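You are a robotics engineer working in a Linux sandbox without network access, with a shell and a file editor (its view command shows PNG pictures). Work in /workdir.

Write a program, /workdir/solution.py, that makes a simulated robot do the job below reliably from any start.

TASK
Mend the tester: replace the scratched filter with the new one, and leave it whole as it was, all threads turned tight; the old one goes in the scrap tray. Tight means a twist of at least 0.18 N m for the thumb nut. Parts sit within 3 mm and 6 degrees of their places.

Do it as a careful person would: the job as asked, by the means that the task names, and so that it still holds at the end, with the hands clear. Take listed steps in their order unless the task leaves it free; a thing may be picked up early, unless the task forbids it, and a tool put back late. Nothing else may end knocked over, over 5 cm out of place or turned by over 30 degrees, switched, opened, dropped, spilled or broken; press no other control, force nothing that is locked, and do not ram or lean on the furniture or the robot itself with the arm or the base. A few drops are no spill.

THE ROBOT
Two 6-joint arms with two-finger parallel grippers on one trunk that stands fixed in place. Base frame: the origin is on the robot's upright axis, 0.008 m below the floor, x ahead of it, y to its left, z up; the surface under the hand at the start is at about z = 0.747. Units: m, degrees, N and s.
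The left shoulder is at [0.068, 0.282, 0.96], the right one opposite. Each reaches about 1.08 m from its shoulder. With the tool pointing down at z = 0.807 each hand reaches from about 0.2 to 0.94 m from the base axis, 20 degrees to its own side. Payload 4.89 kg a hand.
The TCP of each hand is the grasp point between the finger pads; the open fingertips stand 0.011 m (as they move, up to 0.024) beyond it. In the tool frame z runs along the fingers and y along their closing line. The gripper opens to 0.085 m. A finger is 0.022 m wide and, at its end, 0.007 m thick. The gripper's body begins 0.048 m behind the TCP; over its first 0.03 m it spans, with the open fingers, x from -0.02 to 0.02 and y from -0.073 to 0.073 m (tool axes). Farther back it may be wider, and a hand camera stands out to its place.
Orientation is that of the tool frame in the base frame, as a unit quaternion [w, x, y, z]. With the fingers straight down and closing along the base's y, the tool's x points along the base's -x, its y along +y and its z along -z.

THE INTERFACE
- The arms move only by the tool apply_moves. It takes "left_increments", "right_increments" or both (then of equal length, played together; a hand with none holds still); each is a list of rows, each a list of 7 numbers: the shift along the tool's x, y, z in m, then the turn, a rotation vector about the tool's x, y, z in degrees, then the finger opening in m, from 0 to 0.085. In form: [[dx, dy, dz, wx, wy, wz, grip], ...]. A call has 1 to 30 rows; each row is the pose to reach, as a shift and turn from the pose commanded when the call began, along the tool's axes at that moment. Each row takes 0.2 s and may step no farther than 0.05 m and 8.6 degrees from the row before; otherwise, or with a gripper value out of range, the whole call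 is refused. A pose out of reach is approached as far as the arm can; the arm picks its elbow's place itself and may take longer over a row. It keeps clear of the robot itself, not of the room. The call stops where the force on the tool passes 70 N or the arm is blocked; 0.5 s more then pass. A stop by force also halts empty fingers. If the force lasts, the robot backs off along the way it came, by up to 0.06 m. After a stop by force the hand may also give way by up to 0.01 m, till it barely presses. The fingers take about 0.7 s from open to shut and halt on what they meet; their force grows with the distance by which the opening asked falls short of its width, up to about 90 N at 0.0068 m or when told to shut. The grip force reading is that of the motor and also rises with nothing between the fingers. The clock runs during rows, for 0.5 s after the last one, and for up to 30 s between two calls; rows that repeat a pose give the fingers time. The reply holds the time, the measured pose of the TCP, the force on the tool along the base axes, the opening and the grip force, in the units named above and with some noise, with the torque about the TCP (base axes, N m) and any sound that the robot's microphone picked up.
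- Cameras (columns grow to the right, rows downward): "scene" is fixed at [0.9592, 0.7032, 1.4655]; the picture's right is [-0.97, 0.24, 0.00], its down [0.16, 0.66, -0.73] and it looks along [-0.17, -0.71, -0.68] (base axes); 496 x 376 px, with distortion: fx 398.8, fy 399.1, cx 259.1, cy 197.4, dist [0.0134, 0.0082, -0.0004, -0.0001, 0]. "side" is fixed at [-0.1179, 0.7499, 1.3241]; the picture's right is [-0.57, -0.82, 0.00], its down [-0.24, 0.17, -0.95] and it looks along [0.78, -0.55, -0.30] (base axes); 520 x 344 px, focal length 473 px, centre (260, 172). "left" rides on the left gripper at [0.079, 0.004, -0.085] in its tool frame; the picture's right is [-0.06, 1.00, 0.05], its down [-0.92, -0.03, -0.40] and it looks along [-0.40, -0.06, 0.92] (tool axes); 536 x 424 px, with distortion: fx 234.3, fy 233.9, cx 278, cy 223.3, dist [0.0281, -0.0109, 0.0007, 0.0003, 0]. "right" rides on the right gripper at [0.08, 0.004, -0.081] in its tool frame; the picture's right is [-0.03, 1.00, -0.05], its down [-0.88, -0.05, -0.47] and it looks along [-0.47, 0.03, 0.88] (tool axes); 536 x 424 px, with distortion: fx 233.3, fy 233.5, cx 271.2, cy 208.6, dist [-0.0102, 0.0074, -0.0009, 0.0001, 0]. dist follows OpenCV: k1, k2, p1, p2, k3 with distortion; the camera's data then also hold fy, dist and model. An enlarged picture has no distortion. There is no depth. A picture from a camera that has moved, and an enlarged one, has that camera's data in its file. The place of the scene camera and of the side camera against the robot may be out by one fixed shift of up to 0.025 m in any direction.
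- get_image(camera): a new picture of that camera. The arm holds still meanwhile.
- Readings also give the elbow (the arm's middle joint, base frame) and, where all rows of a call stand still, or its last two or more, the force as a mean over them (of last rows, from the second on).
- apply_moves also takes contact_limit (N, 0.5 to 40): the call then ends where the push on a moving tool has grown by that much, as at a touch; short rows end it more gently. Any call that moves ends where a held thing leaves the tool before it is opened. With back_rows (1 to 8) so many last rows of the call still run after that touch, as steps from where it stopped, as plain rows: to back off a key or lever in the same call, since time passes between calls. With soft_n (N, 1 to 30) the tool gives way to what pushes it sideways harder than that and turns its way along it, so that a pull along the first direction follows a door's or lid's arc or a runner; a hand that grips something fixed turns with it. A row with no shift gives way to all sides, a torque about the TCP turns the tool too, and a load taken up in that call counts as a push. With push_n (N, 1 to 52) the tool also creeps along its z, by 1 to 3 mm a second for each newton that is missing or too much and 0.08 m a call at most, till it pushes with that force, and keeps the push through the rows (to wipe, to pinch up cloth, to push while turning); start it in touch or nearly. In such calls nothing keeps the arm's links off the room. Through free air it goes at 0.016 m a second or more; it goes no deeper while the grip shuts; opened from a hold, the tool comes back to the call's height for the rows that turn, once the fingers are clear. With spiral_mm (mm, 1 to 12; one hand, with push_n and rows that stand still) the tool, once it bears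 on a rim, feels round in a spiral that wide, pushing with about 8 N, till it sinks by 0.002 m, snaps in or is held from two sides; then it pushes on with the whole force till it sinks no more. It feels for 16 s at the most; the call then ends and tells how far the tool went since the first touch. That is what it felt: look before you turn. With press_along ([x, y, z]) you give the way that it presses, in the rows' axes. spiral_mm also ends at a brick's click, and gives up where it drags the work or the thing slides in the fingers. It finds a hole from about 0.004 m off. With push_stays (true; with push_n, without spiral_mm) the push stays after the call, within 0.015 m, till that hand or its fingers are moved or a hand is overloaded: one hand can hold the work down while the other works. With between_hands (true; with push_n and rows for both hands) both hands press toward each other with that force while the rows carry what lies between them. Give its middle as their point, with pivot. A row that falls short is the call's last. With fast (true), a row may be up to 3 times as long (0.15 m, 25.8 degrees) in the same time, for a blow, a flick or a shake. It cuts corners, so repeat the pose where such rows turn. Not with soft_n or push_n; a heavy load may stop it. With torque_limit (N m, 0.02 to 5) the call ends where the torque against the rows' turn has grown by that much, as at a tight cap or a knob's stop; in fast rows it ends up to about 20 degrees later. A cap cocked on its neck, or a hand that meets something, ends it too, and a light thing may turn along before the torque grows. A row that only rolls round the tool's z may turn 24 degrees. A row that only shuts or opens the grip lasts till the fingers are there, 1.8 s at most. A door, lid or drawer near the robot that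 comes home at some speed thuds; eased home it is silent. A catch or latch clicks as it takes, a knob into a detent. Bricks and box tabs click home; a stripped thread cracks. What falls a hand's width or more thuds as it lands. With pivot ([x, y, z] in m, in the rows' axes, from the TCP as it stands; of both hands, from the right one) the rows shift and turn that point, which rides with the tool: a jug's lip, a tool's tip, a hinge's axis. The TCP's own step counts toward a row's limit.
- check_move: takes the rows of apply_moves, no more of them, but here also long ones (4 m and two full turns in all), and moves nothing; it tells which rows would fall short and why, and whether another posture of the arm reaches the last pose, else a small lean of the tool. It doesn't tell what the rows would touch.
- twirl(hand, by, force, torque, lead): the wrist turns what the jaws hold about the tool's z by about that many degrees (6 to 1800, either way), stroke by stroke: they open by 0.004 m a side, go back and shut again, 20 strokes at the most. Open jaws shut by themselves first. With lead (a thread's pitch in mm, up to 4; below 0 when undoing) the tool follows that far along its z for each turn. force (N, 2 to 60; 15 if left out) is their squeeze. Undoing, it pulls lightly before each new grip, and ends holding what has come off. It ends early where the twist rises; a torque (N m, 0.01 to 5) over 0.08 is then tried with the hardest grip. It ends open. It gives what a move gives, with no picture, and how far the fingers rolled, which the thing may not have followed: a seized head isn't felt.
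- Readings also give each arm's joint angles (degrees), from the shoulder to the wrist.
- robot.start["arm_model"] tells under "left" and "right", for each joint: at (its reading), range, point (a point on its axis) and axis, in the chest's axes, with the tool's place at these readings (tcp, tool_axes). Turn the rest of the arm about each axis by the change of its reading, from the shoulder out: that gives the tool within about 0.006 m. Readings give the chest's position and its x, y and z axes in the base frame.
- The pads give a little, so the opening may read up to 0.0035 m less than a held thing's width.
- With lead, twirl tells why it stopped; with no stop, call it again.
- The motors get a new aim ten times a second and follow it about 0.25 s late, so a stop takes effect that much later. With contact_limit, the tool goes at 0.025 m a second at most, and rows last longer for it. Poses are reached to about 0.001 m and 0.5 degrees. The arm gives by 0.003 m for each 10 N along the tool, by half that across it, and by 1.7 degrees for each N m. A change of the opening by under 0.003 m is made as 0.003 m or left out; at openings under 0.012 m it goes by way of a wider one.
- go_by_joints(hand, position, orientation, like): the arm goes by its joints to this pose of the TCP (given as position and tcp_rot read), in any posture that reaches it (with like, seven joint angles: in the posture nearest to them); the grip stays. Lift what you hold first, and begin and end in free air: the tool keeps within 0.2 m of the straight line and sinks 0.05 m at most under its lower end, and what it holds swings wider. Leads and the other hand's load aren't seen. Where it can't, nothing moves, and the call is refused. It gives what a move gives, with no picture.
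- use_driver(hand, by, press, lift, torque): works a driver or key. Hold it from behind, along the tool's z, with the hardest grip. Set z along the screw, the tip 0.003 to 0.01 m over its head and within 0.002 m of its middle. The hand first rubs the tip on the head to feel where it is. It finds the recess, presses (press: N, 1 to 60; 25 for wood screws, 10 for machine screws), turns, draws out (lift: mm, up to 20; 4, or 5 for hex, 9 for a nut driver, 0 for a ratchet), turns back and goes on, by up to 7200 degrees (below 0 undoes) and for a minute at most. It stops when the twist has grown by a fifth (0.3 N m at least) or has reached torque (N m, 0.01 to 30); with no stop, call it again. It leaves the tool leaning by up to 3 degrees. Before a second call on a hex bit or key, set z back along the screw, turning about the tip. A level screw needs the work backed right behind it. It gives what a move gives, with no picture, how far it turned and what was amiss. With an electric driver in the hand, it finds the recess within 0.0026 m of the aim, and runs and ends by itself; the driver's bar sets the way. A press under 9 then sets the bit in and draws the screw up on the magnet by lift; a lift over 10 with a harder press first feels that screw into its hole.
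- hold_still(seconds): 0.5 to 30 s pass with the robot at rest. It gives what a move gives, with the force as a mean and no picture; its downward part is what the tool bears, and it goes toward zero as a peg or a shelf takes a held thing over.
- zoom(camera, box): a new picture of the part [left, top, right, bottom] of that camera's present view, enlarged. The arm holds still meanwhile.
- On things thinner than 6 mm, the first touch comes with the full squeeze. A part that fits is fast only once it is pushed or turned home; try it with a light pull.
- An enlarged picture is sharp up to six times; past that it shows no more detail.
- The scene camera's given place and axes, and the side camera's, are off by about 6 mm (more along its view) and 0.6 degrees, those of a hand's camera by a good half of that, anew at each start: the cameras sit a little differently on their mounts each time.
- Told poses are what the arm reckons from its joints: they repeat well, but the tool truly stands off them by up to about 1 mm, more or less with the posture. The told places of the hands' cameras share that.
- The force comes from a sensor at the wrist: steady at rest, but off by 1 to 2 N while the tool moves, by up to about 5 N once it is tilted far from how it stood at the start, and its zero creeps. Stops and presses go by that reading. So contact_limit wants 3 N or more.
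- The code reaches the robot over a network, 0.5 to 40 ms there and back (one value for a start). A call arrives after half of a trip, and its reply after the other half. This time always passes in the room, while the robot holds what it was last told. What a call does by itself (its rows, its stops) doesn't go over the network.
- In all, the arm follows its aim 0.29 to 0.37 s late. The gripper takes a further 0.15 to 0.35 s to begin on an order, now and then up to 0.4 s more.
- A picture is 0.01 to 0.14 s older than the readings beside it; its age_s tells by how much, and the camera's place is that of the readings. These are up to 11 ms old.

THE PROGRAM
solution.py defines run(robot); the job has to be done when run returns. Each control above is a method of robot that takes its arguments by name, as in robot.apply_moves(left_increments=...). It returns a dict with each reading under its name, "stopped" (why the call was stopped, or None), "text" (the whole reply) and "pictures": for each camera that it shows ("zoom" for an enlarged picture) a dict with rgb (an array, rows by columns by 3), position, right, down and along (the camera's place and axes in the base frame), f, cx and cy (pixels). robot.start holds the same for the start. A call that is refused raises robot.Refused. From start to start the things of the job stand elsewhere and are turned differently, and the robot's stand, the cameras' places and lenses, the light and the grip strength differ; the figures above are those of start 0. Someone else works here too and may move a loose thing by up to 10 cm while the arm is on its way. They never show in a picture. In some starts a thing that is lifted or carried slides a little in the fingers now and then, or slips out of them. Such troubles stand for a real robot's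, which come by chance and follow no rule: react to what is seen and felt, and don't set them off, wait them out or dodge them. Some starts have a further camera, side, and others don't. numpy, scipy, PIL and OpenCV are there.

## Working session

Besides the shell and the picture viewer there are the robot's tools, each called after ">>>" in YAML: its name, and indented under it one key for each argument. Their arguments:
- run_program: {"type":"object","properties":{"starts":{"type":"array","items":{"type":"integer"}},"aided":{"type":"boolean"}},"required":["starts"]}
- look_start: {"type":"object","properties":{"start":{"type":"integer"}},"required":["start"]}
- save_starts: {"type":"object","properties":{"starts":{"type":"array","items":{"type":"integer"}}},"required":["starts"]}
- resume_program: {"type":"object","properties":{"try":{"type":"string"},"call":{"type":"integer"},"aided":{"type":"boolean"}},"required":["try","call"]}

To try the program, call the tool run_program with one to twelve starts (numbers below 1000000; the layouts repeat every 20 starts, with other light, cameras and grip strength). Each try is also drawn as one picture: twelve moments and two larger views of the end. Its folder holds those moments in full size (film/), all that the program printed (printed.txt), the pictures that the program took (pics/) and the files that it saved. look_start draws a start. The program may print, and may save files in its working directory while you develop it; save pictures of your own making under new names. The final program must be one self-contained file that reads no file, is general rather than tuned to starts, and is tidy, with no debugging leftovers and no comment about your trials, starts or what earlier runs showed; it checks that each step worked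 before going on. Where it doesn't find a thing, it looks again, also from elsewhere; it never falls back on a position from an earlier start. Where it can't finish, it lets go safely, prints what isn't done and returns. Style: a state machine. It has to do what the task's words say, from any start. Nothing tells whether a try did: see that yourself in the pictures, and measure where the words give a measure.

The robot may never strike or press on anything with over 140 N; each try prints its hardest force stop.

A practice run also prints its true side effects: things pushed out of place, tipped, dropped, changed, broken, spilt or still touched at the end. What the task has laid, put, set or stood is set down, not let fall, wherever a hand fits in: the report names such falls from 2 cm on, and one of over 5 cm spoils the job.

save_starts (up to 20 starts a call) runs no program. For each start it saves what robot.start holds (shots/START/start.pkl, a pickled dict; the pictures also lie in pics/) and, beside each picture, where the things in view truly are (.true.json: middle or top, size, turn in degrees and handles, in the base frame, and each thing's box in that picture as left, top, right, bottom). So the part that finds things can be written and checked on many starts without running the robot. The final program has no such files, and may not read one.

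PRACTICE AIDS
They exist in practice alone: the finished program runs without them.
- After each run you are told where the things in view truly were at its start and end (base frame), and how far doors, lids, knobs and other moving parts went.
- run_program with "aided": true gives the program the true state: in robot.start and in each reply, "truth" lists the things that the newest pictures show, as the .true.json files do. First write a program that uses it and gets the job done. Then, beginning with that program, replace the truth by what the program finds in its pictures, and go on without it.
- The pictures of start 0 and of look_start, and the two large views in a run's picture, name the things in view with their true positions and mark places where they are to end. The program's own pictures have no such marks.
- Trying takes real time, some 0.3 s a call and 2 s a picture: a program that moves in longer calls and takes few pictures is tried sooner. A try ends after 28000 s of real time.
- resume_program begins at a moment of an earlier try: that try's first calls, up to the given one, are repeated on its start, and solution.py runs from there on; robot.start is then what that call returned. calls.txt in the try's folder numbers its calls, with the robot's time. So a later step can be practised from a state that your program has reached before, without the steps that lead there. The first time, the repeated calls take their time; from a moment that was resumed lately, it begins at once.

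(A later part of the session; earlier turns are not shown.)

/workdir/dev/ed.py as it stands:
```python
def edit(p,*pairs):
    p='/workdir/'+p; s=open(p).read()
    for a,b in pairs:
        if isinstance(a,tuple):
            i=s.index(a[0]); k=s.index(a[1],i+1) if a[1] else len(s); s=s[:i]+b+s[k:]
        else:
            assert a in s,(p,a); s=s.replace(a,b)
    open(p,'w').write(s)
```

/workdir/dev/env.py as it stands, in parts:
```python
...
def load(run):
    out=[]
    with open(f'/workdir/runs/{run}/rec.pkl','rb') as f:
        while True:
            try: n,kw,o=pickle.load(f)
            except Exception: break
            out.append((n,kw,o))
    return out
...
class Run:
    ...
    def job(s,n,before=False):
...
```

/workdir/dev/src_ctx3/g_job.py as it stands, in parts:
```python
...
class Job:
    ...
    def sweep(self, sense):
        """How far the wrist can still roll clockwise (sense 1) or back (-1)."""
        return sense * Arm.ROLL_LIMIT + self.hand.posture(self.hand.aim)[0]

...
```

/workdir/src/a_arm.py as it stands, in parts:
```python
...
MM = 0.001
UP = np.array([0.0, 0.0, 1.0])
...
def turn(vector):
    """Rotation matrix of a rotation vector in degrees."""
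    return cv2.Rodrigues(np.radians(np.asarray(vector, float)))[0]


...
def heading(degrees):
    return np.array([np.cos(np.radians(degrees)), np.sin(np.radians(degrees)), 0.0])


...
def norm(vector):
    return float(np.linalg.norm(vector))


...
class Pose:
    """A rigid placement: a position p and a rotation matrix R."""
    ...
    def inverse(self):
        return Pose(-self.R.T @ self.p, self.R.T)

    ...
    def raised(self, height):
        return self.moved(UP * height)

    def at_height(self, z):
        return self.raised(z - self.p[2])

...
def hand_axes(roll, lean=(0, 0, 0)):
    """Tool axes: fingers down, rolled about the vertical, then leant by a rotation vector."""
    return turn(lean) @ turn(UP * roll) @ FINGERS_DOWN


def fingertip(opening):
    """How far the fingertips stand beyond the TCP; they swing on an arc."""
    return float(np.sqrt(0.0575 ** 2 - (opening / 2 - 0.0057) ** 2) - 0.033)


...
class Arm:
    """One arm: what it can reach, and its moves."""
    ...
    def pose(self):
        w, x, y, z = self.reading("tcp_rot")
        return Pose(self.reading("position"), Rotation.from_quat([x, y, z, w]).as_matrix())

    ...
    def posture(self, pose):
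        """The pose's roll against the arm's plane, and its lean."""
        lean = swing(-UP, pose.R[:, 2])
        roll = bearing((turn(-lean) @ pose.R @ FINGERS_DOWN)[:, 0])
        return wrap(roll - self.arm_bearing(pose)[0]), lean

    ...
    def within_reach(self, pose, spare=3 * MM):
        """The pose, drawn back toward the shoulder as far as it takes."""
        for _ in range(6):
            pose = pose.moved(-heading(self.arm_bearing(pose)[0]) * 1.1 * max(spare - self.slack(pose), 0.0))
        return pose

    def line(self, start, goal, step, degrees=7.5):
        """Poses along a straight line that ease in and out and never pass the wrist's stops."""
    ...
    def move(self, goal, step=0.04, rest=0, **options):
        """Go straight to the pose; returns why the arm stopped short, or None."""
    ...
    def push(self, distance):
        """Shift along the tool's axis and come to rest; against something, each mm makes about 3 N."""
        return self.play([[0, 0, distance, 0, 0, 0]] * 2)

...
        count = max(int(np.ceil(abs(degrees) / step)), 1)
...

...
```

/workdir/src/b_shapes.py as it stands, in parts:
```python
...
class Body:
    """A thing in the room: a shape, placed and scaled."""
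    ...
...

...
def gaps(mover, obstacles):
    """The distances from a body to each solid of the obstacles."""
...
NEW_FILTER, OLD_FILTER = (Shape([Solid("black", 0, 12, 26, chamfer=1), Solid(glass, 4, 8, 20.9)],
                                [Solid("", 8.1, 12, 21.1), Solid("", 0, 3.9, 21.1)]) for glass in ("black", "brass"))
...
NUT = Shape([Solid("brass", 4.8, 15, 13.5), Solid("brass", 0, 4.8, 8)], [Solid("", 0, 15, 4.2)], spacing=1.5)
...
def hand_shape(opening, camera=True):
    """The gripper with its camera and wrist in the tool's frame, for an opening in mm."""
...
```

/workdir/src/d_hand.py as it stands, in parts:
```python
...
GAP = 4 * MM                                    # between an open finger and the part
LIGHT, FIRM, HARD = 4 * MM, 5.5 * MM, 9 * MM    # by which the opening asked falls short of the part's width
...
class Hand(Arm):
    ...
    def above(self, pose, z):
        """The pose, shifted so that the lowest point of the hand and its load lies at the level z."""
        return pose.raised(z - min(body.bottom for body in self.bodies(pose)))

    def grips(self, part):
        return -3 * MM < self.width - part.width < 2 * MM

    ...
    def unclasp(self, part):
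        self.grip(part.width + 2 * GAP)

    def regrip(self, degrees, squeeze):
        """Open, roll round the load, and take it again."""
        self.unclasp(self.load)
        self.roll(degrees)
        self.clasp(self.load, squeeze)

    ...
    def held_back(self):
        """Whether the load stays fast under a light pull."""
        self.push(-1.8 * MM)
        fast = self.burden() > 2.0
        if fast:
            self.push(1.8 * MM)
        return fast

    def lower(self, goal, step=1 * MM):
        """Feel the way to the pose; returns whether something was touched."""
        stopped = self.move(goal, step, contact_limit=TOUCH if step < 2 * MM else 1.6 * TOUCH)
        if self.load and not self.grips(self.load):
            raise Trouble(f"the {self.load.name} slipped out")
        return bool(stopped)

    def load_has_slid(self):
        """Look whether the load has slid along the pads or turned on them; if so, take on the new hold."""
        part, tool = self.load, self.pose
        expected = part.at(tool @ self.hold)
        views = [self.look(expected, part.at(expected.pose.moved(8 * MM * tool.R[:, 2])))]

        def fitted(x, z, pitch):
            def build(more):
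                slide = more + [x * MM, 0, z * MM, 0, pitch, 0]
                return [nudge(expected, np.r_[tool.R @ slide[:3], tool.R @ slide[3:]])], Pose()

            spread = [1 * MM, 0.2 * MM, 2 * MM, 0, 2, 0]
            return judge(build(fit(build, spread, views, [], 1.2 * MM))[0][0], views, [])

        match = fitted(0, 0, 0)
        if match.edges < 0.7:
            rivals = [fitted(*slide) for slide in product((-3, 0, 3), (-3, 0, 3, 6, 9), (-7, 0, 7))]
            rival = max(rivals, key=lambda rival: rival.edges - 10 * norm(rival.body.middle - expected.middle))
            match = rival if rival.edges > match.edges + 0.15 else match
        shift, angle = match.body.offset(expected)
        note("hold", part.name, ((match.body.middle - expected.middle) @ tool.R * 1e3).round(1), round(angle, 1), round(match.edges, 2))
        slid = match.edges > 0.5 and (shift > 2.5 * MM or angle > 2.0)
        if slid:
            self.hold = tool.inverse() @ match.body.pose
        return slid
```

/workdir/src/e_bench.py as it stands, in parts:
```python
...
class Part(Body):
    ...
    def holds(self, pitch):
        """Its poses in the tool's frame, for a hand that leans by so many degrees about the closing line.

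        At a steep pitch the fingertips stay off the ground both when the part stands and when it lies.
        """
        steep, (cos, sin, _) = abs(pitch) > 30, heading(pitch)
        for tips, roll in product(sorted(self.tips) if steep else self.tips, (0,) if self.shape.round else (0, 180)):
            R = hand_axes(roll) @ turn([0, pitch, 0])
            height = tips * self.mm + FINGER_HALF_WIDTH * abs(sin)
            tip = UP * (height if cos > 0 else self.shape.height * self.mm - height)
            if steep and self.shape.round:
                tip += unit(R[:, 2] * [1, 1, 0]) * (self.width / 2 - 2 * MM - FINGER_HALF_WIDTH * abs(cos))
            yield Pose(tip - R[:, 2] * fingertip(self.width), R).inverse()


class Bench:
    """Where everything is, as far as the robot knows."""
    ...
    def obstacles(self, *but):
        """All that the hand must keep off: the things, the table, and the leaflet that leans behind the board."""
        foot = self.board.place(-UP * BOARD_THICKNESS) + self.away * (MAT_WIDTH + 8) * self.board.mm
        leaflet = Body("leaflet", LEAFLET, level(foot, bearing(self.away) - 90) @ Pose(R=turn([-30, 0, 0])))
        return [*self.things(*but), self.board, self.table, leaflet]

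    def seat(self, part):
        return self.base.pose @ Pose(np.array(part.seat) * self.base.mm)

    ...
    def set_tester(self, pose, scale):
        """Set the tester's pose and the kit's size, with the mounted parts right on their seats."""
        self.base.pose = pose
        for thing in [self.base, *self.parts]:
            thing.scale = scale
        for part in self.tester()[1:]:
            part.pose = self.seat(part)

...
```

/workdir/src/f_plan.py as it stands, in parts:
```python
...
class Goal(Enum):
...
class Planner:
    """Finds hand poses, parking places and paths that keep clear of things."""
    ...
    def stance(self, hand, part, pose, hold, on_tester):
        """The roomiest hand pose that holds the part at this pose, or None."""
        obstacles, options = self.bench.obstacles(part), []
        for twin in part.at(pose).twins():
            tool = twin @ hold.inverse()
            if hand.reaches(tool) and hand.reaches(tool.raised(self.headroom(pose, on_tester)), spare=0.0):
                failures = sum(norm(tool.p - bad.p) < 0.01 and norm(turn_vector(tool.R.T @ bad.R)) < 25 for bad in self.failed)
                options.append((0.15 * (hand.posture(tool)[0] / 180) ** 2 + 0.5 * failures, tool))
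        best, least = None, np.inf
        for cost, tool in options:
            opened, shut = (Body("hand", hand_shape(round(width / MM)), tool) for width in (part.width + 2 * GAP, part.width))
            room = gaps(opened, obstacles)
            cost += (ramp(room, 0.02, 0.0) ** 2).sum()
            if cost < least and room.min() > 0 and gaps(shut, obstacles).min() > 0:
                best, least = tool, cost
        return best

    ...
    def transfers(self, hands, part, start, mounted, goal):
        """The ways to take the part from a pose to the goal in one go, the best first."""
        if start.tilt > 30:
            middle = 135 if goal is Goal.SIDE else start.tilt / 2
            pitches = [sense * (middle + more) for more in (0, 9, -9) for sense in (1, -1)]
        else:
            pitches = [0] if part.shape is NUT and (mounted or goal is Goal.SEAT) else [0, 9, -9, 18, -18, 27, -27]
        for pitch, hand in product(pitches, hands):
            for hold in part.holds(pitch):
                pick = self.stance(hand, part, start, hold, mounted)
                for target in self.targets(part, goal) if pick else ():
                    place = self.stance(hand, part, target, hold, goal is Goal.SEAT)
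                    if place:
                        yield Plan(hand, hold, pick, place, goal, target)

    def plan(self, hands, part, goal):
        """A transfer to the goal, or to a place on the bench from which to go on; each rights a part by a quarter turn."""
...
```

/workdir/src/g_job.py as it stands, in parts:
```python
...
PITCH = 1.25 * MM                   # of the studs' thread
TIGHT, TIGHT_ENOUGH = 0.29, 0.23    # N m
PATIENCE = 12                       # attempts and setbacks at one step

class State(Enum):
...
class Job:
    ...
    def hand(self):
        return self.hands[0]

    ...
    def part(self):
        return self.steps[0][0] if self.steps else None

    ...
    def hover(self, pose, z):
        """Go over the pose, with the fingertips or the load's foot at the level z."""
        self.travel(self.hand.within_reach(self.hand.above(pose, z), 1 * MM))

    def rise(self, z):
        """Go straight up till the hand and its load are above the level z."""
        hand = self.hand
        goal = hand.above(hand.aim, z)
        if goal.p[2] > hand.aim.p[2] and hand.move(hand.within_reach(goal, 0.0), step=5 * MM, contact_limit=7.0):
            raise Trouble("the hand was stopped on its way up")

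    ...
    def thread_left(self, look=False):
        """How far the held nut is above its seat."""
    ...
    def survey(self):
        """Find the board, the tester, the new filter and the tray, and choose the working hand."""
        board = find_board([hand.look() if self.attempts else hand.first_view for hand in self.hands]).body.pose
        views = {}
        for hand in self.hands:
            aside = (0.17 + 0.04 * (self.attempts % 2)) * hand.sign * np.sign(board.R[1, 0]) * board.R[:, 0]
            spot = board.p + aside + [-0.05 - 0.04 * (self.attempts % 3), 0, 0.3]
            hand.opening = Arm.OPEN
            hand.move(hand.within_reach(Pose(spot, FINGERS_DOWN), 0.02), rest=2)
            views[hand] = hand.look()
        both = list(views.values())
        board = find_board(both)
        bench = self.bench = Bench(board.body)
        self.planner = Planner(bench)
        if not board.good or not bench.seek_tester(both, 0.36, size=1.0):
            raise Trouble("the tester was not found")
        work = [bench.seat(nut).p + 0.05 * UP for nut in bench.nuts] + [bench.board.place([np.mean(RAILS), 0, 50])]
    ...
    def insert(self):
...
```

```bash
            bench.seek(thing, both, bench.board.pose.p, 0.4)
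        self.steps = [*((part, Goal.BENCH) for part in bench.stack), (bench.old, Goal.TRAY),
                      *((part, Goal.SEAT) for part in [bench.new, *reversed(bench.stack)])]
        self.attempts = 0
        return State.CHOOSE

    def choose(self):
        """Tick off the step if it has worked, and go on to what is due."""
        bench, part = self.bench, self.part
        if bench.lost:
            return State.SEARCH
        if self.delivered and part.mounted == (self.goal is Goal.SEAT) and bench.in_tray(part) == (self.goal is Goal.TRAY):
            self.steps.pop(0)
            self.planner.failed.clear()
            self.attempts = 0
        self.delivered = False
        return State.APPROACH if self.steps else State.WITHDRAW

    def search(self):
        """Find a lost thing: where it was last known, then farther round, then all over the board and before it."""
        bench, thing = self.bench, self.bench.lost[0]
        if not self.hand.load:
            self.hand.opening = Arm.OPEN
        self.rise(bench.stud_top + 0.01)
        if thing is bench.base:
            found = bench.seek_tester(self.look_round(thing.middle), 0.15)
            if found:
                bench.fit_tester(self.look_round(thing.middle, *bench.tester()), 3 * MM)
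        else:
            places = [(thing.middle, 0.1), (thing.middle, 0.21)]
            places += [(bench.board.place([x, 0, 0]) - bench.away * out, 0.21) for out in (0.03, 0.25) for x in (180, -180)]
            found = self.found_on_seat(thing) or any(self.found_near(thing, *place) for place in places)
        if not found:
            self.attempts += PATIENCE // 3
            raise Trouble(f"the {thing.name} was not found")
        bench.lost.remove(thing)
        bench.sure.append(thing)
        return State.CARRY if self.hand.load else State.CHOOSE

    def approach(self):
        """Plan the transfer, go over the part and measure where it is."""
        bench, part, planned = self.bench, self.part, replace(self.part)
        plan = self.plan = self.planner.plan(self.hands, part, self.goal)
        note("plan", plan.hand.side, plan.goal.name, plan.hold.p * 1e3, plan.hand.posture(plan.pick), plan.hand.posture(plan.place), plan.target.p)
        if plan.hand is not self.hand:
            self.travel(self.hand.home)
            self.hands.reverse()
        if not self.hand.calibrated:
            self.calibrate()
        self.hand.opening = Arm.OPEN
        self.hover(plan.pick, bench.stud_top + 0.025 if part.mounted else part.top + 0.035)
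        bench.track(self.hand.look(), part)
        if part.mounted:
            self.check_tester()
        self.check(part)
        shift, angle = part.offset(planned)
        if bench.lost or shift > 6 * MM or angle > 5:
            return State.CHOOSE
        plan.pick = part.pose @ planned.pose.inverse() @ plan.pick
        return State.GRASP

    def grasp(self):
        hand, part, plan, bench = self.hand, self.part, self.plan, self.bench
        bench.sure.clear()
        self.planner.failed.append(plan.pick)
        hand.unclasp(part)
        clear = (bench.stud_top if part.mounted else part.top) + 6 * MM
        hand.move(hand.within_reach(hand.above(plan.pick, clear), 0.0), step=0.015)
        hand.lower(plan.pick, step=5 * MM)
        if norm(hand.pose.p - plan.pick.p) > 2.5 * MM:
            raise Trouble(f"the fingers met something on the way to the {part.name}")
        hand.unloaded = hand.feel()[2]
        hand.clasp(part, LIGHT if part.shape is NUT else FIRM)
        self.planner.failed.pop()
        hand.load, hand.hold = part, plan.hold
        if part.mounted and part.shape is NUT:
            return State.START_THREAD if self.goal is Goal.SEAT else State.UNSCREW
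        return State.PRY if part.mounted and part in (bench.old, bench.new) else State.LIFT

    def unscrew(self):
        """Ease the nut while pressing the tester down, then turn it till it comes off under a light pull."""
        hand, nut = self.hand, self.part
        hand.clasp(nut, HARD)
        hand.push(4 * MM)
        hand.roll(max(hand.sweep(-1), -30.0), step=3.0)
        hand.push(-4 * MM)
        for _ in range(16):
            hand.regrip(hand.sweep(1), LIGHT)
            hand.roll(hand.sweep(-1), PITCH)
            if self.thread_left() > 4.5 * MM and not hand.held_back():
                return State.LIFT
        raise Trouble("the thumb nut does not come off")

    def pry(self):
        """Free the filter; where it sits tight, lever it out so that the base stays down."""
        hand, pick = self.hand, self.hand.aim
        if not hand.held_back():
            return State.LIFT
        hand.clasp(self.part, HARD)
        for degrees in (11, 15, -15):
            heel = np.array([-np.sign(degrees) * FINGER_HALF_WIDTH, 0, fingertip(self.part.width)])
            levered = pick @ Pose(heel, turn([0, degrees, 0])) @ Pose(-heel)
            hand.move(levered.raised(-1 * MM), step=0.5 * MM, rest=2)
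            hand.move(hand.aim.at_height(hand.pose.p[2]))
            note(REC.things(self.part.name), REC.things("tester base"))
            if not hand.held_back():
                hand.move(hand.aim.raised(4 * MM))
                hand.move(pick.raised(0.012), step=2 * MM)
                return State.LIFT
        hand.move(pick, step=0.5 * MM)
        raise Trouble(f"the {self.part.name} does not come out")

    def lift(self):
        hand, part = self.hand, self.part
        height = self.planner.headroom(hand.pose @ hand.hold, part.mounted)
        stopped = hand.move(hand.aim.raised(height), step=5 * MM, contact_limit=6.0)
        if stopped or not hand.grips(part) or (part.mounted and hand.burden() > 3.8):
            raise Trouble(f"the {part.name} did not come free")
        part.mounted = False
        return State.CARRY

    def carry(self):
        """Bring the part over its place, and see that neither the place nor the hold has changed on the way."""
        hand, part, bench = self.hand, self.part, self.bench
        for _ in range(4):
            if bench.lost:
                return State.SEARCH
            plan = self.plan = self.planner.onward(self.plan)
            threading = plan.goal is Goal.SEAT and part.shape is NUT
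            if threading:
                plan.place = Pose(plan.place.p, hand_axes(hand.arm_bearing(plan.place)[0] + Arm.ROLL_LIMIT - 3))
            self.hover(plan.place, bench.stud_top + 0.012 if plan.goal is Goal.SEAT else part.at(plan.target).bottom + 0.035)
            bench.track(hand.look(), part)
            slid = hand.load_has_slid()
            if slid and threading:
                plan.goal = Goal.BENCH
            if not slid and not bench.lost:
                return State.INSERT if plan.goal is Goal.SEAT else State.SET_DOWN
        raise Trouble(f"the {part.name} keeps sliding")

    def set_down(self):
        hand, place = self.hand, self.plan.place
        hand.move(place.raised(0.03), step=0.015)
        if hand.lower(place.raised(8 * MM), step=5 * MM) or not hand.lower(place.raised(-0.015)):
            self.planner.failed.append(place)
            raise Trouble(f"the {self.part.name} cannot be set down there")
        note("down", (hand.pose.p - place.p) * 1e3)
        return State.RELEASE

    def insert(self):
        """Lower the part onto the studs or into the pocket; where it catches, lift it a little and try beside."""
        hand, part, plan, bench = self.hand, self.part, self.plan, self.bench
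        if not part.shape.round:     # a plate hides the tester
            across = bench.base.pose.R[:, 1]
            self.travel(hand.pose.moved(-0.075 * across * np.sign(across @ hand.pose.p)))
        self.check_tester()
        if bench.lost:
            return State.SEARCH
        plan.place, plan.target = bench.seat(part) @ plan.target.inverse() @ plan.place, bench.seat(part)
        tips = plan.place.p[2] + bench.stud_top - plan.target.p[2]     # the hand's level when the part meets the studs
        home = tips - 1.5 * MM if part.shape is NUT else plan.place.p[2] + 2.2 * MM
        stages = [(tips - 0.015, 1 * MM), (plan.place.p[2] + 7 * MM, 5 * MM), (plan.place.p[2] - 5 * MM, 1 * MM)]
        z = tips + 4 * MM
        for beside in [np.zeros(3)] + [heading(angle) * reach * MM for reach in (1.1, 2.2) for angle in range(0, 360, 45)]:
            aim = plan.place.moved(beside)
            hand.move(aim.at_height(z), step=0.015, rest=1)
            any(hand.lower(aim.at_height(depth), step) for depth, step in stages if depth < z)
            note("down", (hand.pose.p - plan.place.p) * 1e3, (hand.pose.p[2] - tips) * 1e3)
            if hand.pose.p[2] < home:
                break
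            z = hand.pose.p[2] + 2 * MM
        else:
            raise Trouble(f"the {part.name} does not go into its place")
        part.mounted = True
        if part is bench.new:
            hand.push(6 * MM)
            hand.push(-6 * MM)
        return State.START_THREAD if part.shape is NUT else State.RELEASE

    def start_thread(self):
        """Turn the nut on the stud's end till the thread holds it against a light pull."""
        hand = self.hand
        for stroke in range(4):
            if hand.sweep(1) < 300:
                hand.regrip(hand.sweep(-1), LIGHT)
            hand.push(0.7 * MM * (stroke == 0) + 1.8 * MM * (stroke > 1))
            if hand.roll(hand.sweep(1), PITCH, step=23.5 if self.thread_left() > 4 * MM else 5.0, torque_limit=0.1):
                return State.SCREW
            if stroke and hand.held_back():
                return State.SCREW
        self.part.mounted = False
        raise Trouble("the thread does not take the thumb nut")

    def screw(self):
        """Run the nut down, slowly for the last turns, till it meets the bridge."""
        hand = self.hand
        hand.regrip(hand.sweep(-1), LIGHT)
        left = self.thread_left(look=True)
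        for _ in range(24):
            free = (left - 1.6 * MM) / PITCH * 360
            degrees, step = (free, 23.5) if free > 40 else (150.0, 5.0)
            met = hand.roll(min(hand.sweep(1), degrees), PITCH, step, torque_limit=0.1)
            left = self.thread_left(look=bool(met))
            if met and left < 1.5 * MM:
                return State.TIGHTEN
            if left < -2.5 * MM:
                break
            if met or hand.sweep(1) < 20:
                hand.regrip(hand.sweep(-1), LIGHT)
        raise Trouble("the thumb nut does not run down")

    def tighten(self):
        """Twist the nut home by small steps, pressing the tester down so that it does not turn along."""
        hand, twist = self.hand, 0.0
        hand.unclasp(self.part)
        hand.roll(min(hand.sweep(1) - 60.0, 0.0) // 30 * 30)
        zero = hand.torque
        hand.clasp(self.part, HARD)
        hand.push(6 * MM)
        for _ in range(22):
            hand.roll(2.0 if twist < 0.2 else 1.2)
            twist = max(twist, hand.torque - zero)
            if twist > TIGHT:
                break
        note("twist", round(twist, 2), REC.things("thumb nut"), REC.things("tester base"))
        hand.push(-5 * MM)
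        if twist < TIGHT_ENOUGH:
            raise Trouble("the thumb nut is not tight yet")
        return State.RELEASE

    def release(self):
        hand, part, plan = self.hand, self.part, self.plan
        if not hand.grips(part):
            raise Trouble(f"the {part.name} slipped out")
        part.pose = plan.target.moved((part.at(hand.pose @ hand.hold).middle - part.at(plan.target).middle) * [1, 1, 0])
        hand.unclasp(part)
        hand.load = None
        self.delivered = plan.goal is self.goal
        self.bench.sure.clear()
        hand.move(hand.above(hand.aim, (self.bench.stud_top if part.mounted else part.top) + 6 * MM), step=0.015)
        return State.VERIFY

    def verify(self):
        """Look whether the part has stayed where it was put."""
        hand, part = self.hand, self.part
        hand.opening = Arm.OPEN
        hand.move(hand.within_reach(hand.aim.raised(0.025), 1 * MM), step=0.015, rest=3)
        if self.plan.goal is Goal.TRAY:
            self.check(self.bench.tray)
        if part.mounted:
            self.check_tester()
        self.check(part)
        return State.CHOOSE

    def recover(self):
        """After a setback: get clear, and set down whatever is still held so as to take it anew."""
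        hand, part, bench = self.hand, self.hand.load, self.bench
        if not self.steps:
            hand.move(hand.within_reach(hand.pose.at_height(hand.home.p[2])))
            return State.SURVEY
        bench.sure.clear()
        hand.feel()
        if part and not hand.grips(part):
            part.pose, hand.load = hand.pose @ hand.hold, None
            bench.lose(part)
        elif part and part.mounted:
            hand.lower(hand.pose.raised((bench.seat(part).p - (hand.pose @ hand.hold).p)[2]), step=1.5 * MM)
            hand.load = None
        if not hand.load:
            hand.grip(max(hand.width, self.part.width) + 2 * GAP)
        self.rise(bench.stud_top + 0.01)
        if hand.load and self.plan.goal is not Goal.SIDE:
            self.plan.goal = Goal.BENCH
        return State.CARRY if hand.load else State.CHOOSE

    def give_up(self):
        """Say what is not done, and set down whatever is still held."""
        hand = self.hand
        for part, goal in self.steps:
            print(f"Not done: the {part.name} was not {goal.value}.")
        if not self.steps:
            print("Not done: the tester was not found, and nothing was changed.")
            return State.END
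        if hand.load and not hand.load.mounted:
            with suppress(Trouble):
                self.hover(self.planner.onward(replace(self.plan, goal=Goal.BENCH)).place, self.bench.floor + 0.04)
            hand.move(hand.above(hand.aim, self.bench.table.top), step=3 * MM, contact_limit=TOUCH)
        hand.grip(hand.width + 2 * GAP)
        hand.load = None
        self.rise(self.bench.stud_top + 0.01)
        return State.WITHDRAW

    def withdraw(self):
        self.travel(self.hand.home)
        return State.END


def run(robot):
    Job(robot).run()
E
cat > /tmp/e3.py <<'E'
import sys; sys.path.insert(0,'/workdir/dev')
from ed import edit
edit('src/a_arm.py',
 ('from dataclasses','from contextlib import suppress\nfrom dataclasses'),
 ('import islice','import chain, islice, product'),
 ('FINGERS_DOWN = np.diag([-1.0, 1.0, -1.0])\n','FINGERS_DOWN = np.diag([-1.0, 1.0, -1.0])\nFINGER_HALF_WIDTH = 11 * MM\n'),
 ('''    def arm_bearing(self''','''    @property
    def torque(self):
        return self.reading("ft_torque")[2]

    def arm_bearing(self'''),
 ('''        return self.slack(pose) > spare and abs(self.posture(pose)[0]) <= self.ROLL_LIMIT + 1
''','''        roll, lean = self.posture(pose)
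        return norm(lean) < self.LEAN_LIMIT and abs(roll) <= self.ROLL_LIMIT + 1 and self.slack(pose) > spare

    def sweep(self, sense):
        """How far the wrist can still roll clockwise (sense 1) or back (-1)."""
        return sense * self.ROLL_LIMIT + self.posture(self.aim)[0]
'''),
 ('    ROLL_LIMIT = 168.0\n','    ROLL_LIMIT, LEAN_LIMIT = 168.0, 58.0\n'),
 (('    def roll(self','    def grip(self'),'''    def roll(self, degrees, pitch=0.0, step=23.5, **options):
        """Roll about the tool's axis (clockwise from behind), advancing along it by the pitch for each turn."""
        count = max(int(np.ceil(abs(degrees) / step)), 1)
        return self.play(np.outer(np.arange(1, count + 1) / count, [0, 0, pitch * degrees / 360, 0, 0, degrees]), **options)

'''))
edit('src/b_shapes.py',
 ('''        self.reversible = all(solid.z0 + solid.z1 == self.height for solid in self.solids)
''','''        self.reversible = all(solid.z0 + solid.z1 == self.height for solid in self.solids)
        self.slop = (2.5 if self.round else 5) * MM                 # how coarsely it may be looked for,
        self.yaws = [0] if self.round else np.arange(-90, 90, 5)    # and in which turns
'''),
 ('''        return body.at(body.pose.raised(spot[2] - body.bottom))
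''','''        return body.at(body.pose.raised(spot[2] - body.bottom))

    def offset(self, other):
        """How far it is shifted, and how far turned, against the other."""
        return norm(self.middle - other.middle), norm(turn_vector(self.pose.R.T @ other.pose.R))

    def reversed(self):
        return self.turned(turn(self.pose.R[:, 1] * 180))

    def twins(self):
        """The poses that cannot be told from its own, leaving out those that stand it on its head."""
        ends = [self, self.reversed()] if self.shape.reversible and self.pose.tilt > 60 else [self]
        return [end.pose @ level((0, 0, 0), yaw) for end in ends for yaw in (range(0, 360, 15) if self.shape.round else (0,))]

    def plain_pose(self):
        """Of the poses that look alike, the upright one with its y axis level; a tilt too small to measure is dropped."""
        body = self.reversed() if self.shape.reversible and self.pose.tilt > 90 else self
        axis, tilt = body.pose.R[:, 2], body.pose.tilt
        if abs(wrap(tilt, 90)) < (3.5 if self.shape.round else 1.0):
            tilt -= wrap(tilt, 90)
        R = turn(UP * bearing(axis)) @ turn([0, tilt, 0])
        return body.turned(R @ body.pose.R.T if self.shape.round else turn(swing(axis, R[:, 2]))).pose


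def gaps(mover, obstacles):
    """The distances from a body to each solid of the obstacles."""
    hull, found = mover.hull, []
    for obstacle in obstacles:
        points = obstacle.local(hull)
        for solid in obstacle.shape.solids:
            gap = solid.distance(points).min() * obstacle.mm
            if gap < 0.03 and solid.a < 100:
                gap = min(gap, mover.distance(obstacle.place(solid.hull)).min())
            found.append(gap)
    return np.array(found)
'''),
 ('STUD, STUD_TOP = 60.0, 128.0','STUD, STUD_TOP, EYEPIECE_RIM = 60.0, 128.0, 22.7'))
edit('src/c_vision.py',
 ('self.edges > 0.42 and self.paint > 0.5 and self.seen > 0.2','self.edges > 0.42 and self.paint > max(0.3, 1 - self.edges) and self.seen > 0.2'),
 (('    def ground(self, pixels, z)','    def frames('),''))
edit('dev/hook.py',
 ("            if 'experiment' in globals()","            job.link=link\n            if 'experiment' in globals()"))
E
python /tmp/e3.py && python dev/build.py && python -m pyflakes solution.py 2>/dev/null | head
```

```text
1896 lines
```

```bash
cd /workdir && cat > /tmp/e4.py <<'E'
import sys; sys.path.insert(0,'/workdir/dev')
from ed import edit
edit('src/d_hand.py',
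 ('return -3 * MM < self.width - part.width < 2 * MM','return max(part.width - 4 * MM, self.opening + 1 * MM) < self.width < part.width + 2 * MM'),
 ('''    def load_has_slid''','''    def sink(self, pose, stages):
        """Go down over the pose till something is touched; each stage is a level and the step with which to reach it."""
        for z, step in stages:
            if z < self.pose.p[2] and self.lower(pose.at_height(z), step):
                break

    def load_has_slid'''))
edit('src/g_job.py',
 ('PATIENCE = 12 ','PATIENCE = 16 '),
 ('any(hand.lower(aim.at_height(depth), step) for depth, step in stages if depth < z)','hand.sink(aim, stages)'),
 ('return State.START_THREAD if self.goal is Goal.SEAT else State.UNSCREW','return State.SCREW if self.goal is Goal.SEAT else State.UNSCREW'),
 ('''            if hand.sweep(1) < 300:
                hand.regrip(hand.sweep(-1), LIGHT)
            hand.push(0.7 * MM * (stroke == 0) + 1.8 * MM * (stroke > 1))
            if hand.roll(hand.sweep(1), PITCH, step=23.5 if self.thread_left() > 4 * MM else 5.0, torque_limit=0.1):
                return State.SCREW
            if stroke and hand.held_back():
                return State.SCREW
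''','''            hand.push((0.7 if stroke < 2 else 1.8) * MM)
            met = hand.roll(hand.sweep(1), PITCH, torque_limit=0.1)
            hand.regrip(hand.sweep(-1), LIGHT)
            if (met or stroke) and hand.held_back():
                return State.SCREW
'''),
 ('''        hand.regrip(hand.sweep(-1), LIGHT)
        left = self.thread_left(look=True)''','''        left = self.thread_left(look=True)'''),
 ('''        hand.opening = Arm.OPEN
        hand.move(hand.within_reach(hand.aim.raised(0.025), 1 * MM), step=0.015, rest=3)
''','''        hand.move(hand.within_reach(hand.aim.raised(0.025), 1 * MM), step=0.015, rest=2)
'''),
 ('''        hand.move(hand.above(hand.aim, (self.bench.stud_top if part.mounted else part.top) + 6 * MM), step=0.015)
''','''        self.clear(hand.aim)
'''),
 ('''        clear = (bench.stud_top if part.mounted else part.top) + 6 * MM
        hand.move(hand.within_reach(hand.above(plan.pick, clear), 0.0), step=0.015)
''','''        self.clear(plan.pick)
'''),
 ('''    def rise(self, z):''','''    def clear(self, pose):
        """Go straight to where the empty hand, over this pose, is just clear of the part."""
        top = self.bench.stud_top if self.part.mounted else self.part.top
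        self.hand.move(self.hand.within_reach(self.hand.above(pose, top + 6 * MM), 0.0), step=0.015)

    def rise(self, z):'''),
 ('''        self.hand.opening = Arm.OPEN
        self.hover(plan.pick''','''        if self.hand.width > part.width + 3 * GAP:
            self.hand.unclasp(part)
        self.hover(plan.pick'''),
 ('''        if not self.hand.load:
            self.hand.opening = Arm.OPEN
        self.rise''','''        self.rise'''),
 ('''            hand.opening = Arm.OPEN
            hand.move(hand.within_reach(Pose(spot''','''            hand.move(hand.within_reach(Pose(spot'''))
E
python /tmp/e4.py && python dev/build.py && cat > dev/t_plan.py <<'E'
exec(open('/workdir/dev/env.py').read())
def note(*a): pass
class R: start=pickle.load(open('/workdir/shots/0/start.pkl','rb'))
for name in sys.argv[1:]:
    r=Run(name); r.S=[s for s in r.S if s[1]=='CHOOSE'][:1]; old=r.job(r.S[0][0]); ob=old.bench
    b=Bench(ob.board); b.set_tester(ob.base.pose,ob.base.scale); b.tray.pose=ob.tray.pose; b.new.pose=ob.new.pose; b.lost=[]
    P=Planner(b); hands=old.hands; out=[]; t0=time.time()
    steps=[*((p,Goal.BENCH) for p in b.stack),(b.old,Goal.TRAY),*((p,Goal.SEAT) for p in [b.new,*reversed(b.stack)])]
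    while steps and len(out)<25:
        p,g=steps[0]; pl=P.plan(hands,p,g)
        if pl.hand is not hands[0]: hands.reverse()
        tip=pl.hold.inverse()([0,0,fingertip(p.width)])[2]/p.mm
        out.append(f'{p.name.split()[-1][:3]}:{pl.hand.side[0]}{norm(pl.hand.posture(pl.pick)[1]):.0f}/{tip:.0f}'+('' if pl.goal is g else '*'))
        p.pose=pl.target; p.mounted=pl.goal is Goal.SEAT
        if pl.goal is g: steps.pop(0)
    print(name,*out,round(time.time()-t0))
E
python dev/t_plan.py 015_start{0,1,5,9,10,12,14,15} 011_start{3,4,6,7,8,13}
```

```text
1900 linesTraceback (most recent call last):
  File "/workdir/dev/t_plan.py", line 10, in <module>
    p,g=steps[0]; pl=P.plan(hands,p,g)
                     ~~~~~~^^^^^^^^^^^
  File "ALL", line 1283, in plan
    raise Trouble(f"no hand can get at the {part.name}")
Trouble: no hand can get at the spacer tube
```

```bash
cd /workdir && cat > dev/t4.py <<'E'
exec(open('/workdir/dev/env.py').read())
def note(*a): pass
r=Run('015_start0'); r.S=[s for s in r.S if s[1]=='CHOOSE'][:1]; old=r.job(r.S[0][0]); ob=old.bench
b=Bench(ob.board); b.set_tester(ob.base.pose,ob.base.scale); b.tray.pose=ob.tray.pose; b.new.pose=ob.new.pose; b.lost=[]
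P=Planner(b); hands=old.hands
steps=[*((p,Goal.BENCH) for p in b.stack),(b.old,Goal.TRAY),*((p,Goal.SEAT) for p in [b.new,*reversed(b.stack)])]
for p,g in steps:
    try: pl=P.plan(hands,p,g)
    except Trouble:
        print(p.name,g,p.pose.p); hold=next(p.holds(0))
        for pose in (p.pose,b.seat(p)):
          tool=pose@hold.inverse()
          for w in (p.width+2*GAP,p.width):
            print(w,[(o.name,gaps(Body('h',hand_shape(round(w/MM)),tool),[o]).min().round(4)) for o in b.obstacles(p)][:4])
        break
    p.pose=pl.target; p.mounted=pl.goal is Goal.SEAT
print(hand_shape(17).solids)
E
python dev/t4.py
```

```text
spacer tube Goal.BENCH [0.8885 0.1653 0.8063]
0.024928673683563354 [('tester base', np.float64(0.0027)), ('spacer tube', np.float64(0.0852)), ('stage plate', np.float64(0.0202)), ('scratched filter', np.float64(0.036))]
0.016928673683563353 [('tester base', np.float64(-0.0013)), ('spacer tube', np.float64(0.085)), ('stage plate', np.float64(0.0198)), ('scratched filter', np.float64(0.0352))]
0.024928673683563354 [('tester base', np.float64(0.0027)), ('spacer tube', np.float64(0.0852)), ('stage plate', np.float64(0.0202)), ('scratched filter', np.float64(0.036))]
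0.016928673683563353 [('tester base', np.float64(-0.0013)), ('spacer tube', np.float64(0.085)), ('stage plate', np.float64(0.0198)), ('scratched filter', np.float64(0.0352))]
[Solid(paint='', z0=-13.568214375661277, z1=24.431785624338723, a=11, b=3.75, x=0.0, y=-12.25, chamfer=0.0), Solid(paint='', z0=-13.568214375661277, z1=24.431785624338723, a=11, b=3.75, x=0.0, y=12.25, chamfer=0.0), Solid(paint='', z0=-13.568214375661277, z1=19.431785624338723, a=8, b=3.75, x=0.0, y=-19.75, chamfer=0.0), Solid(paint='', z0=-13.568214375661277, z1=19.431785624338723, a=8, b=3.75, x=0.0, y=19.75, chamfer=0.0), Solid(paint='', z0=-35.56821437566128, z1=-11.568214375661277, a=19.5, b=19.0, x=0.0, y=-21.5, chamfer=0.0), Solid(paint='', z0=-35.56821437566128, z1=-11.568214375661277, a=19.5, b=19.0, x=0.0, y=21.5, chamfer=0.0), Solid(paint='', z0=-95, z1=-58, a=19.5, b=63.0, x=0.0, y=0.0, chamfer=0.0), Solid(paint='', z0=-58, z1=-35.56821437566128, a=19.5, b=26.0, x=0.0, y=-30.0, chamfer=0.0), Solid(paint='', z0=-58, z1=-35.56821437566128, a=19.5, b=26.0, x=0.0, y=30.0, chamfer=0.0), Solid(paint='', z0=-290, z1=-86, a=42, b=None, x=0.0, y=0.0, chamfer=0.0), Solid(paint='', z0=-165, z1=-100, a=14, b=24, x=-52, y=0.0, chamfer=0.0), Solid(paint='', z0=-130, z1=-86, a=34, b=24, x=74, y=0.0, chamfer=0.0)]
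```

```bash
cd /workdir && cat > /tmp/e5.py <<'E'
import sys; sys.path.insert(0,'/workdir/dev')
from ed import edit
edit('src/f_plan.py',
 ('''            opened, shut = (Body("hand", hand_shape(round(width / MM)), tool) for width in (part.width + 2 * GAP, part.width))
            room = gaps(opened, obstacles)
''','''            room = gaps(Body("hand", hand_shape(round((part.width + 2 * GAP) / MM)), tool), obstacles)
'''),
 (' and gaps(shut, obstacles).min() > 0:',':'))
E
python /tmp/e5.py && python dev/build.py && python dev/t_plan.py 015_start{0,1,5,9,10,12,14,15} 011_start{3,4,6,7,8,13}
```

```text
1899 lines
015_start0 nut:l0/4 nut:l0/4 bri:l0/-5 tub:l0/21 tub:l0/21 pla:l0/-5 fil:r18/8 fil:l18/10 pla:l0/-5 tub:l0/21 tub:l0/21 bri:l0/-5 nut:l0/4 nut:l0/4 1
015_start1 nut:l0/4 nut:l0/4 bri:l0/-5 tub:l0/21 tub:l0/21 pla:l0/-5 fil:r18/8 fil:l9/8 pla:l0/-5 tub:l0/21 tub:l0/21 bri:l0/-5 nut:l0/4 nut:l0/4 2
015_start5 nut:l0/4 nut:l0/4 bri:l0/-5 tub:l0/21 tub:l0/21 pla:l0/-5 fil:r9/6 fil:l0/6 pla:l0/-5 tub:l0/21 tub:l0/21 bri:l0/-5 nut:l0/4 nut:l0/4 1
015_start9 nut:l0/4 nut:l0/4 bri:l0/-5 tub:l0/21 tub:l0/21 pla:l0/-5 fil:r18/8 fil:r18/10 pla:l0/-5 tub:l0/21 tub:l0/21 bri:l0/-5 nut:l0/4 nut:l0/4 1
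015_start10 nut:l0/4 nut:l0/4 bri:l0/-5 tub:l0/21 tub:l0/21 pla:l0/-5 fil:r0/5 fil:r0/6 pla:l0/-5 tub:l0/21 tub:l0/21 bri:l0/-5 nut:l0/4 nut:l0/4 1
015_start12 nut:r0/4 nut:r0/4 bri:r0/2 tub:r0/21 tub:r0/21 pla:r0/2 fil:r0/5 fil:r0/6 pla:r0/2 tub:r0/21 tub:r0/21 bri:r0/2 nut:r0/4 nut:r0/4 1
015_start14 nut:l0/4 nut:l0/4 bri:l0/-5 tub:l0/21 tub:l0/21 pla:l0/-5 fil:l0/5 fil:l0/6 pla:l0/-5 tub:l0/21 tub:l0/21 bri:l0/-5 nut:l0/4 nut:l0/4 1Traceback (most recent call last):
  File "/workdir/dev/t_plan.py", line 10, in <module>
    p,g=steps[0]; pl=P.plan(hands,p,g)
                     ~~~~~~^^^^^^^^^^^
  File "ALL", line 1282, in plan
    raise Trouble(f"no hand can get at the {part.name}")
Trouble: no hand can get at the new filter
```

```bash
cd /workdir && grep -n "^seek new\|STATE SEARCH" runs/015_start15/log.txt | cut -c1-220 | head -4; cat > /tmp/e5.py <<'E'
import sys; sys.path.insert(0,'/workdir/dev')
from ed import edit
edit('src/e_bench.py',
 (('        """Its poses in the tool','            yield Pose(tip'),'''        """Its poses in the tool's frame, for a hand that leans by so many degrees about the closing line.

        A leaning pad takes a round part near its lowest corner. At a steep pitch the fingertips stay
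        off the ground both when the part stands and when it lies.
        """
        steep, (across, up, _) = abs(pitch) > 30, np.abs(heading(pitch)) * FINGER_HALF_WIDTH
        beyond = min(across - 4.5 * MM, self.width / 2 - 2 * MM - across if steep else np.inf) * self.shape.round
        for tips, roll in product(sorted(self.tips) if steep else self.tips, (0,) if self.shape.round else (0, 180)):
            R = hand_axes(roll) @ turn([0, pitch, 0])
            height = tips * self.mm + up if abs(pitch) < 90 else (self.shape.height - tips) * self.mm - up
            tip = UP * height + beyond * np.sign(pitch) * hand_axes(roll)[:, 0]
'''))
edit('src/f_plan.py',
 ('''        else:
            pitches = [0] if part.shape is NUT and (mounted or goal is Goal.SEAT) else [0, 9, -9, 18, -18, 27, -27]
''','''        elif (mounted and part.shape in (NUT, OLD_FILTER)) or (goal is Goal.SEAT and part.shape is NUT):
            pitches = [0]
        else:
            pitches = [0, 9, -9, 18, -18, 27, -27]
'''))
edit('dev/t_plan.py',("; b.lost=[]","; b.lost=[]\n    if ob.lost: continue"))
E
python /tmp/e5.py && python dev/build.py && python dev/t_plan.py 015_start{0,1,5,9,15} 011_start{3,4,6,7,8,13}
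```

```text
25:seek new filter [(array([0.798, 0.028, 0.741]), 0.35, 0.95, 0.53), (array([0.776, 0.067, 0.741]), 0.0, 0.0, 0.0), (array([ 0.767, -0.005,  0.741]), 0.32, 0.64, 0.35)]
27:STATE SEARCH None @17
30:seek new filter [(array([0.785, 0.078, 0.741]), 0.0, 0.0, 0.0), (array([0.796, 0.027, 0.741]), 0.66, 0.99, 0.56), (array([0.778, 0.15 , 0.741]), 0.54, 0.94, 0.12), (array([0.777, 0.068, 0.741]), 0.0, 0.0, 0.0), (array
1901 lines
015_start0 nut:l0/4 nut:l0/4 bri:l0/-5 tub:l0/21 tub:l0/21 pla:l0/-5 fil:l0/5* fil:r0/5 fil:l18/10 pla:l0/-5 tub:l0/21 tub:l0/21 bri:l0/-5 nut:l0/4 nut:l0/4 2
015_start1 nut:l0/4 nut:l0/4 bri:l0/-5 tub:l0/21 tub:l0/21 pla:l0/-5 fil:l0/5* fil:r18/8 fil:l18/10 pla:l0/-5 tub:l0/21 tub:l0/21 bri:l0/-5 nut:l0/4 nut:l0/4 2
015_start5 nut:l0/4 nut:l0/4 bri:l0/-5 tub:l0/21 tub:l0/21 pla:l0/-5 fil:l0/5* fil:r0/5 fil:l0/6 pla:l0/-5 tub:l0/21 tub:l0/21 bri:l0/-5 nut:l0/4 nut:l0/4 2
015_start9 nut:l0/4 nut:l0/4 bri:l0/-5 tub:l0/21 tub:l0/21 pla:l0/-5 fil:l0/5* fil:r0/5 fil:r18/10 pla:l0/-5 tub:l0/21 tub:l0/21 bri:l0/-5 nut:l0/4 nut:l0/4 2
011_start3 nut:r0/4 nut:r0/4 bri:r0/-5 tub:r0/21 tub:r0/21 pla:r0/-5 fil:r0/5 fil:r0/6 pla:r0/-5 tub:r0/21 tub:r0/21 bri:r0/-5 nut:r0/4 nut:r0/4 1
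011_start4 nut:l0/4 nut:l0/4 bri:l0/-5 tub:l0/21 tub:l0/21 pla:l0/-5 fil:r0/5 fil:r0/6 pla:l0/-5 tub:l0/21 tub:l0/21 bri:l0/-5 nut:l0/4 nut:l0/4 1
011_start6 nut:r0/4 nut:r0/4 bri:r0/-5 tub:r0/21 tub:r0/21 pla:r0/-5 fil:r0/5 fil:r0/6 pla:r0/-5 tub:r0/21 tub:r0/21 bri:r0/-5 nut:r0/4 nut:r0/4 1
011_start7 nut:l0/4 nut:l0/4 bri:l0/-5 tub:l0/21 tub:l0/21 pla:l0/-5 fil:r0/5 fil:r0/6 pla:l0/-5 tub:l0/21 tub:l0/21 bri:l0/-5 nut:l0/4 nut:l0/4 1
011_start8 nut:l0/4 nut:l0/4 bri:l0/-5 tub:l0/21 tub:l0/21 pla:l0/-5 fil:l0/5 fil:l0/6 pla:l0/-5 tub:l0/21 tub:l0/21 bri:l0/-5 nut:l0/4 nut:l0/4 1
011_start13 nut:l0/4 nut:l0/4 bri:l0/-5 tub:l0/21 tub:l0/21 pla:l0/-5 fil:l0/5 fil:l0/6 pla:l0/-5 tub:l0/21 tub:l0/21 bri:l0/-5 nut:l0/4 nut:l0/4 1
```

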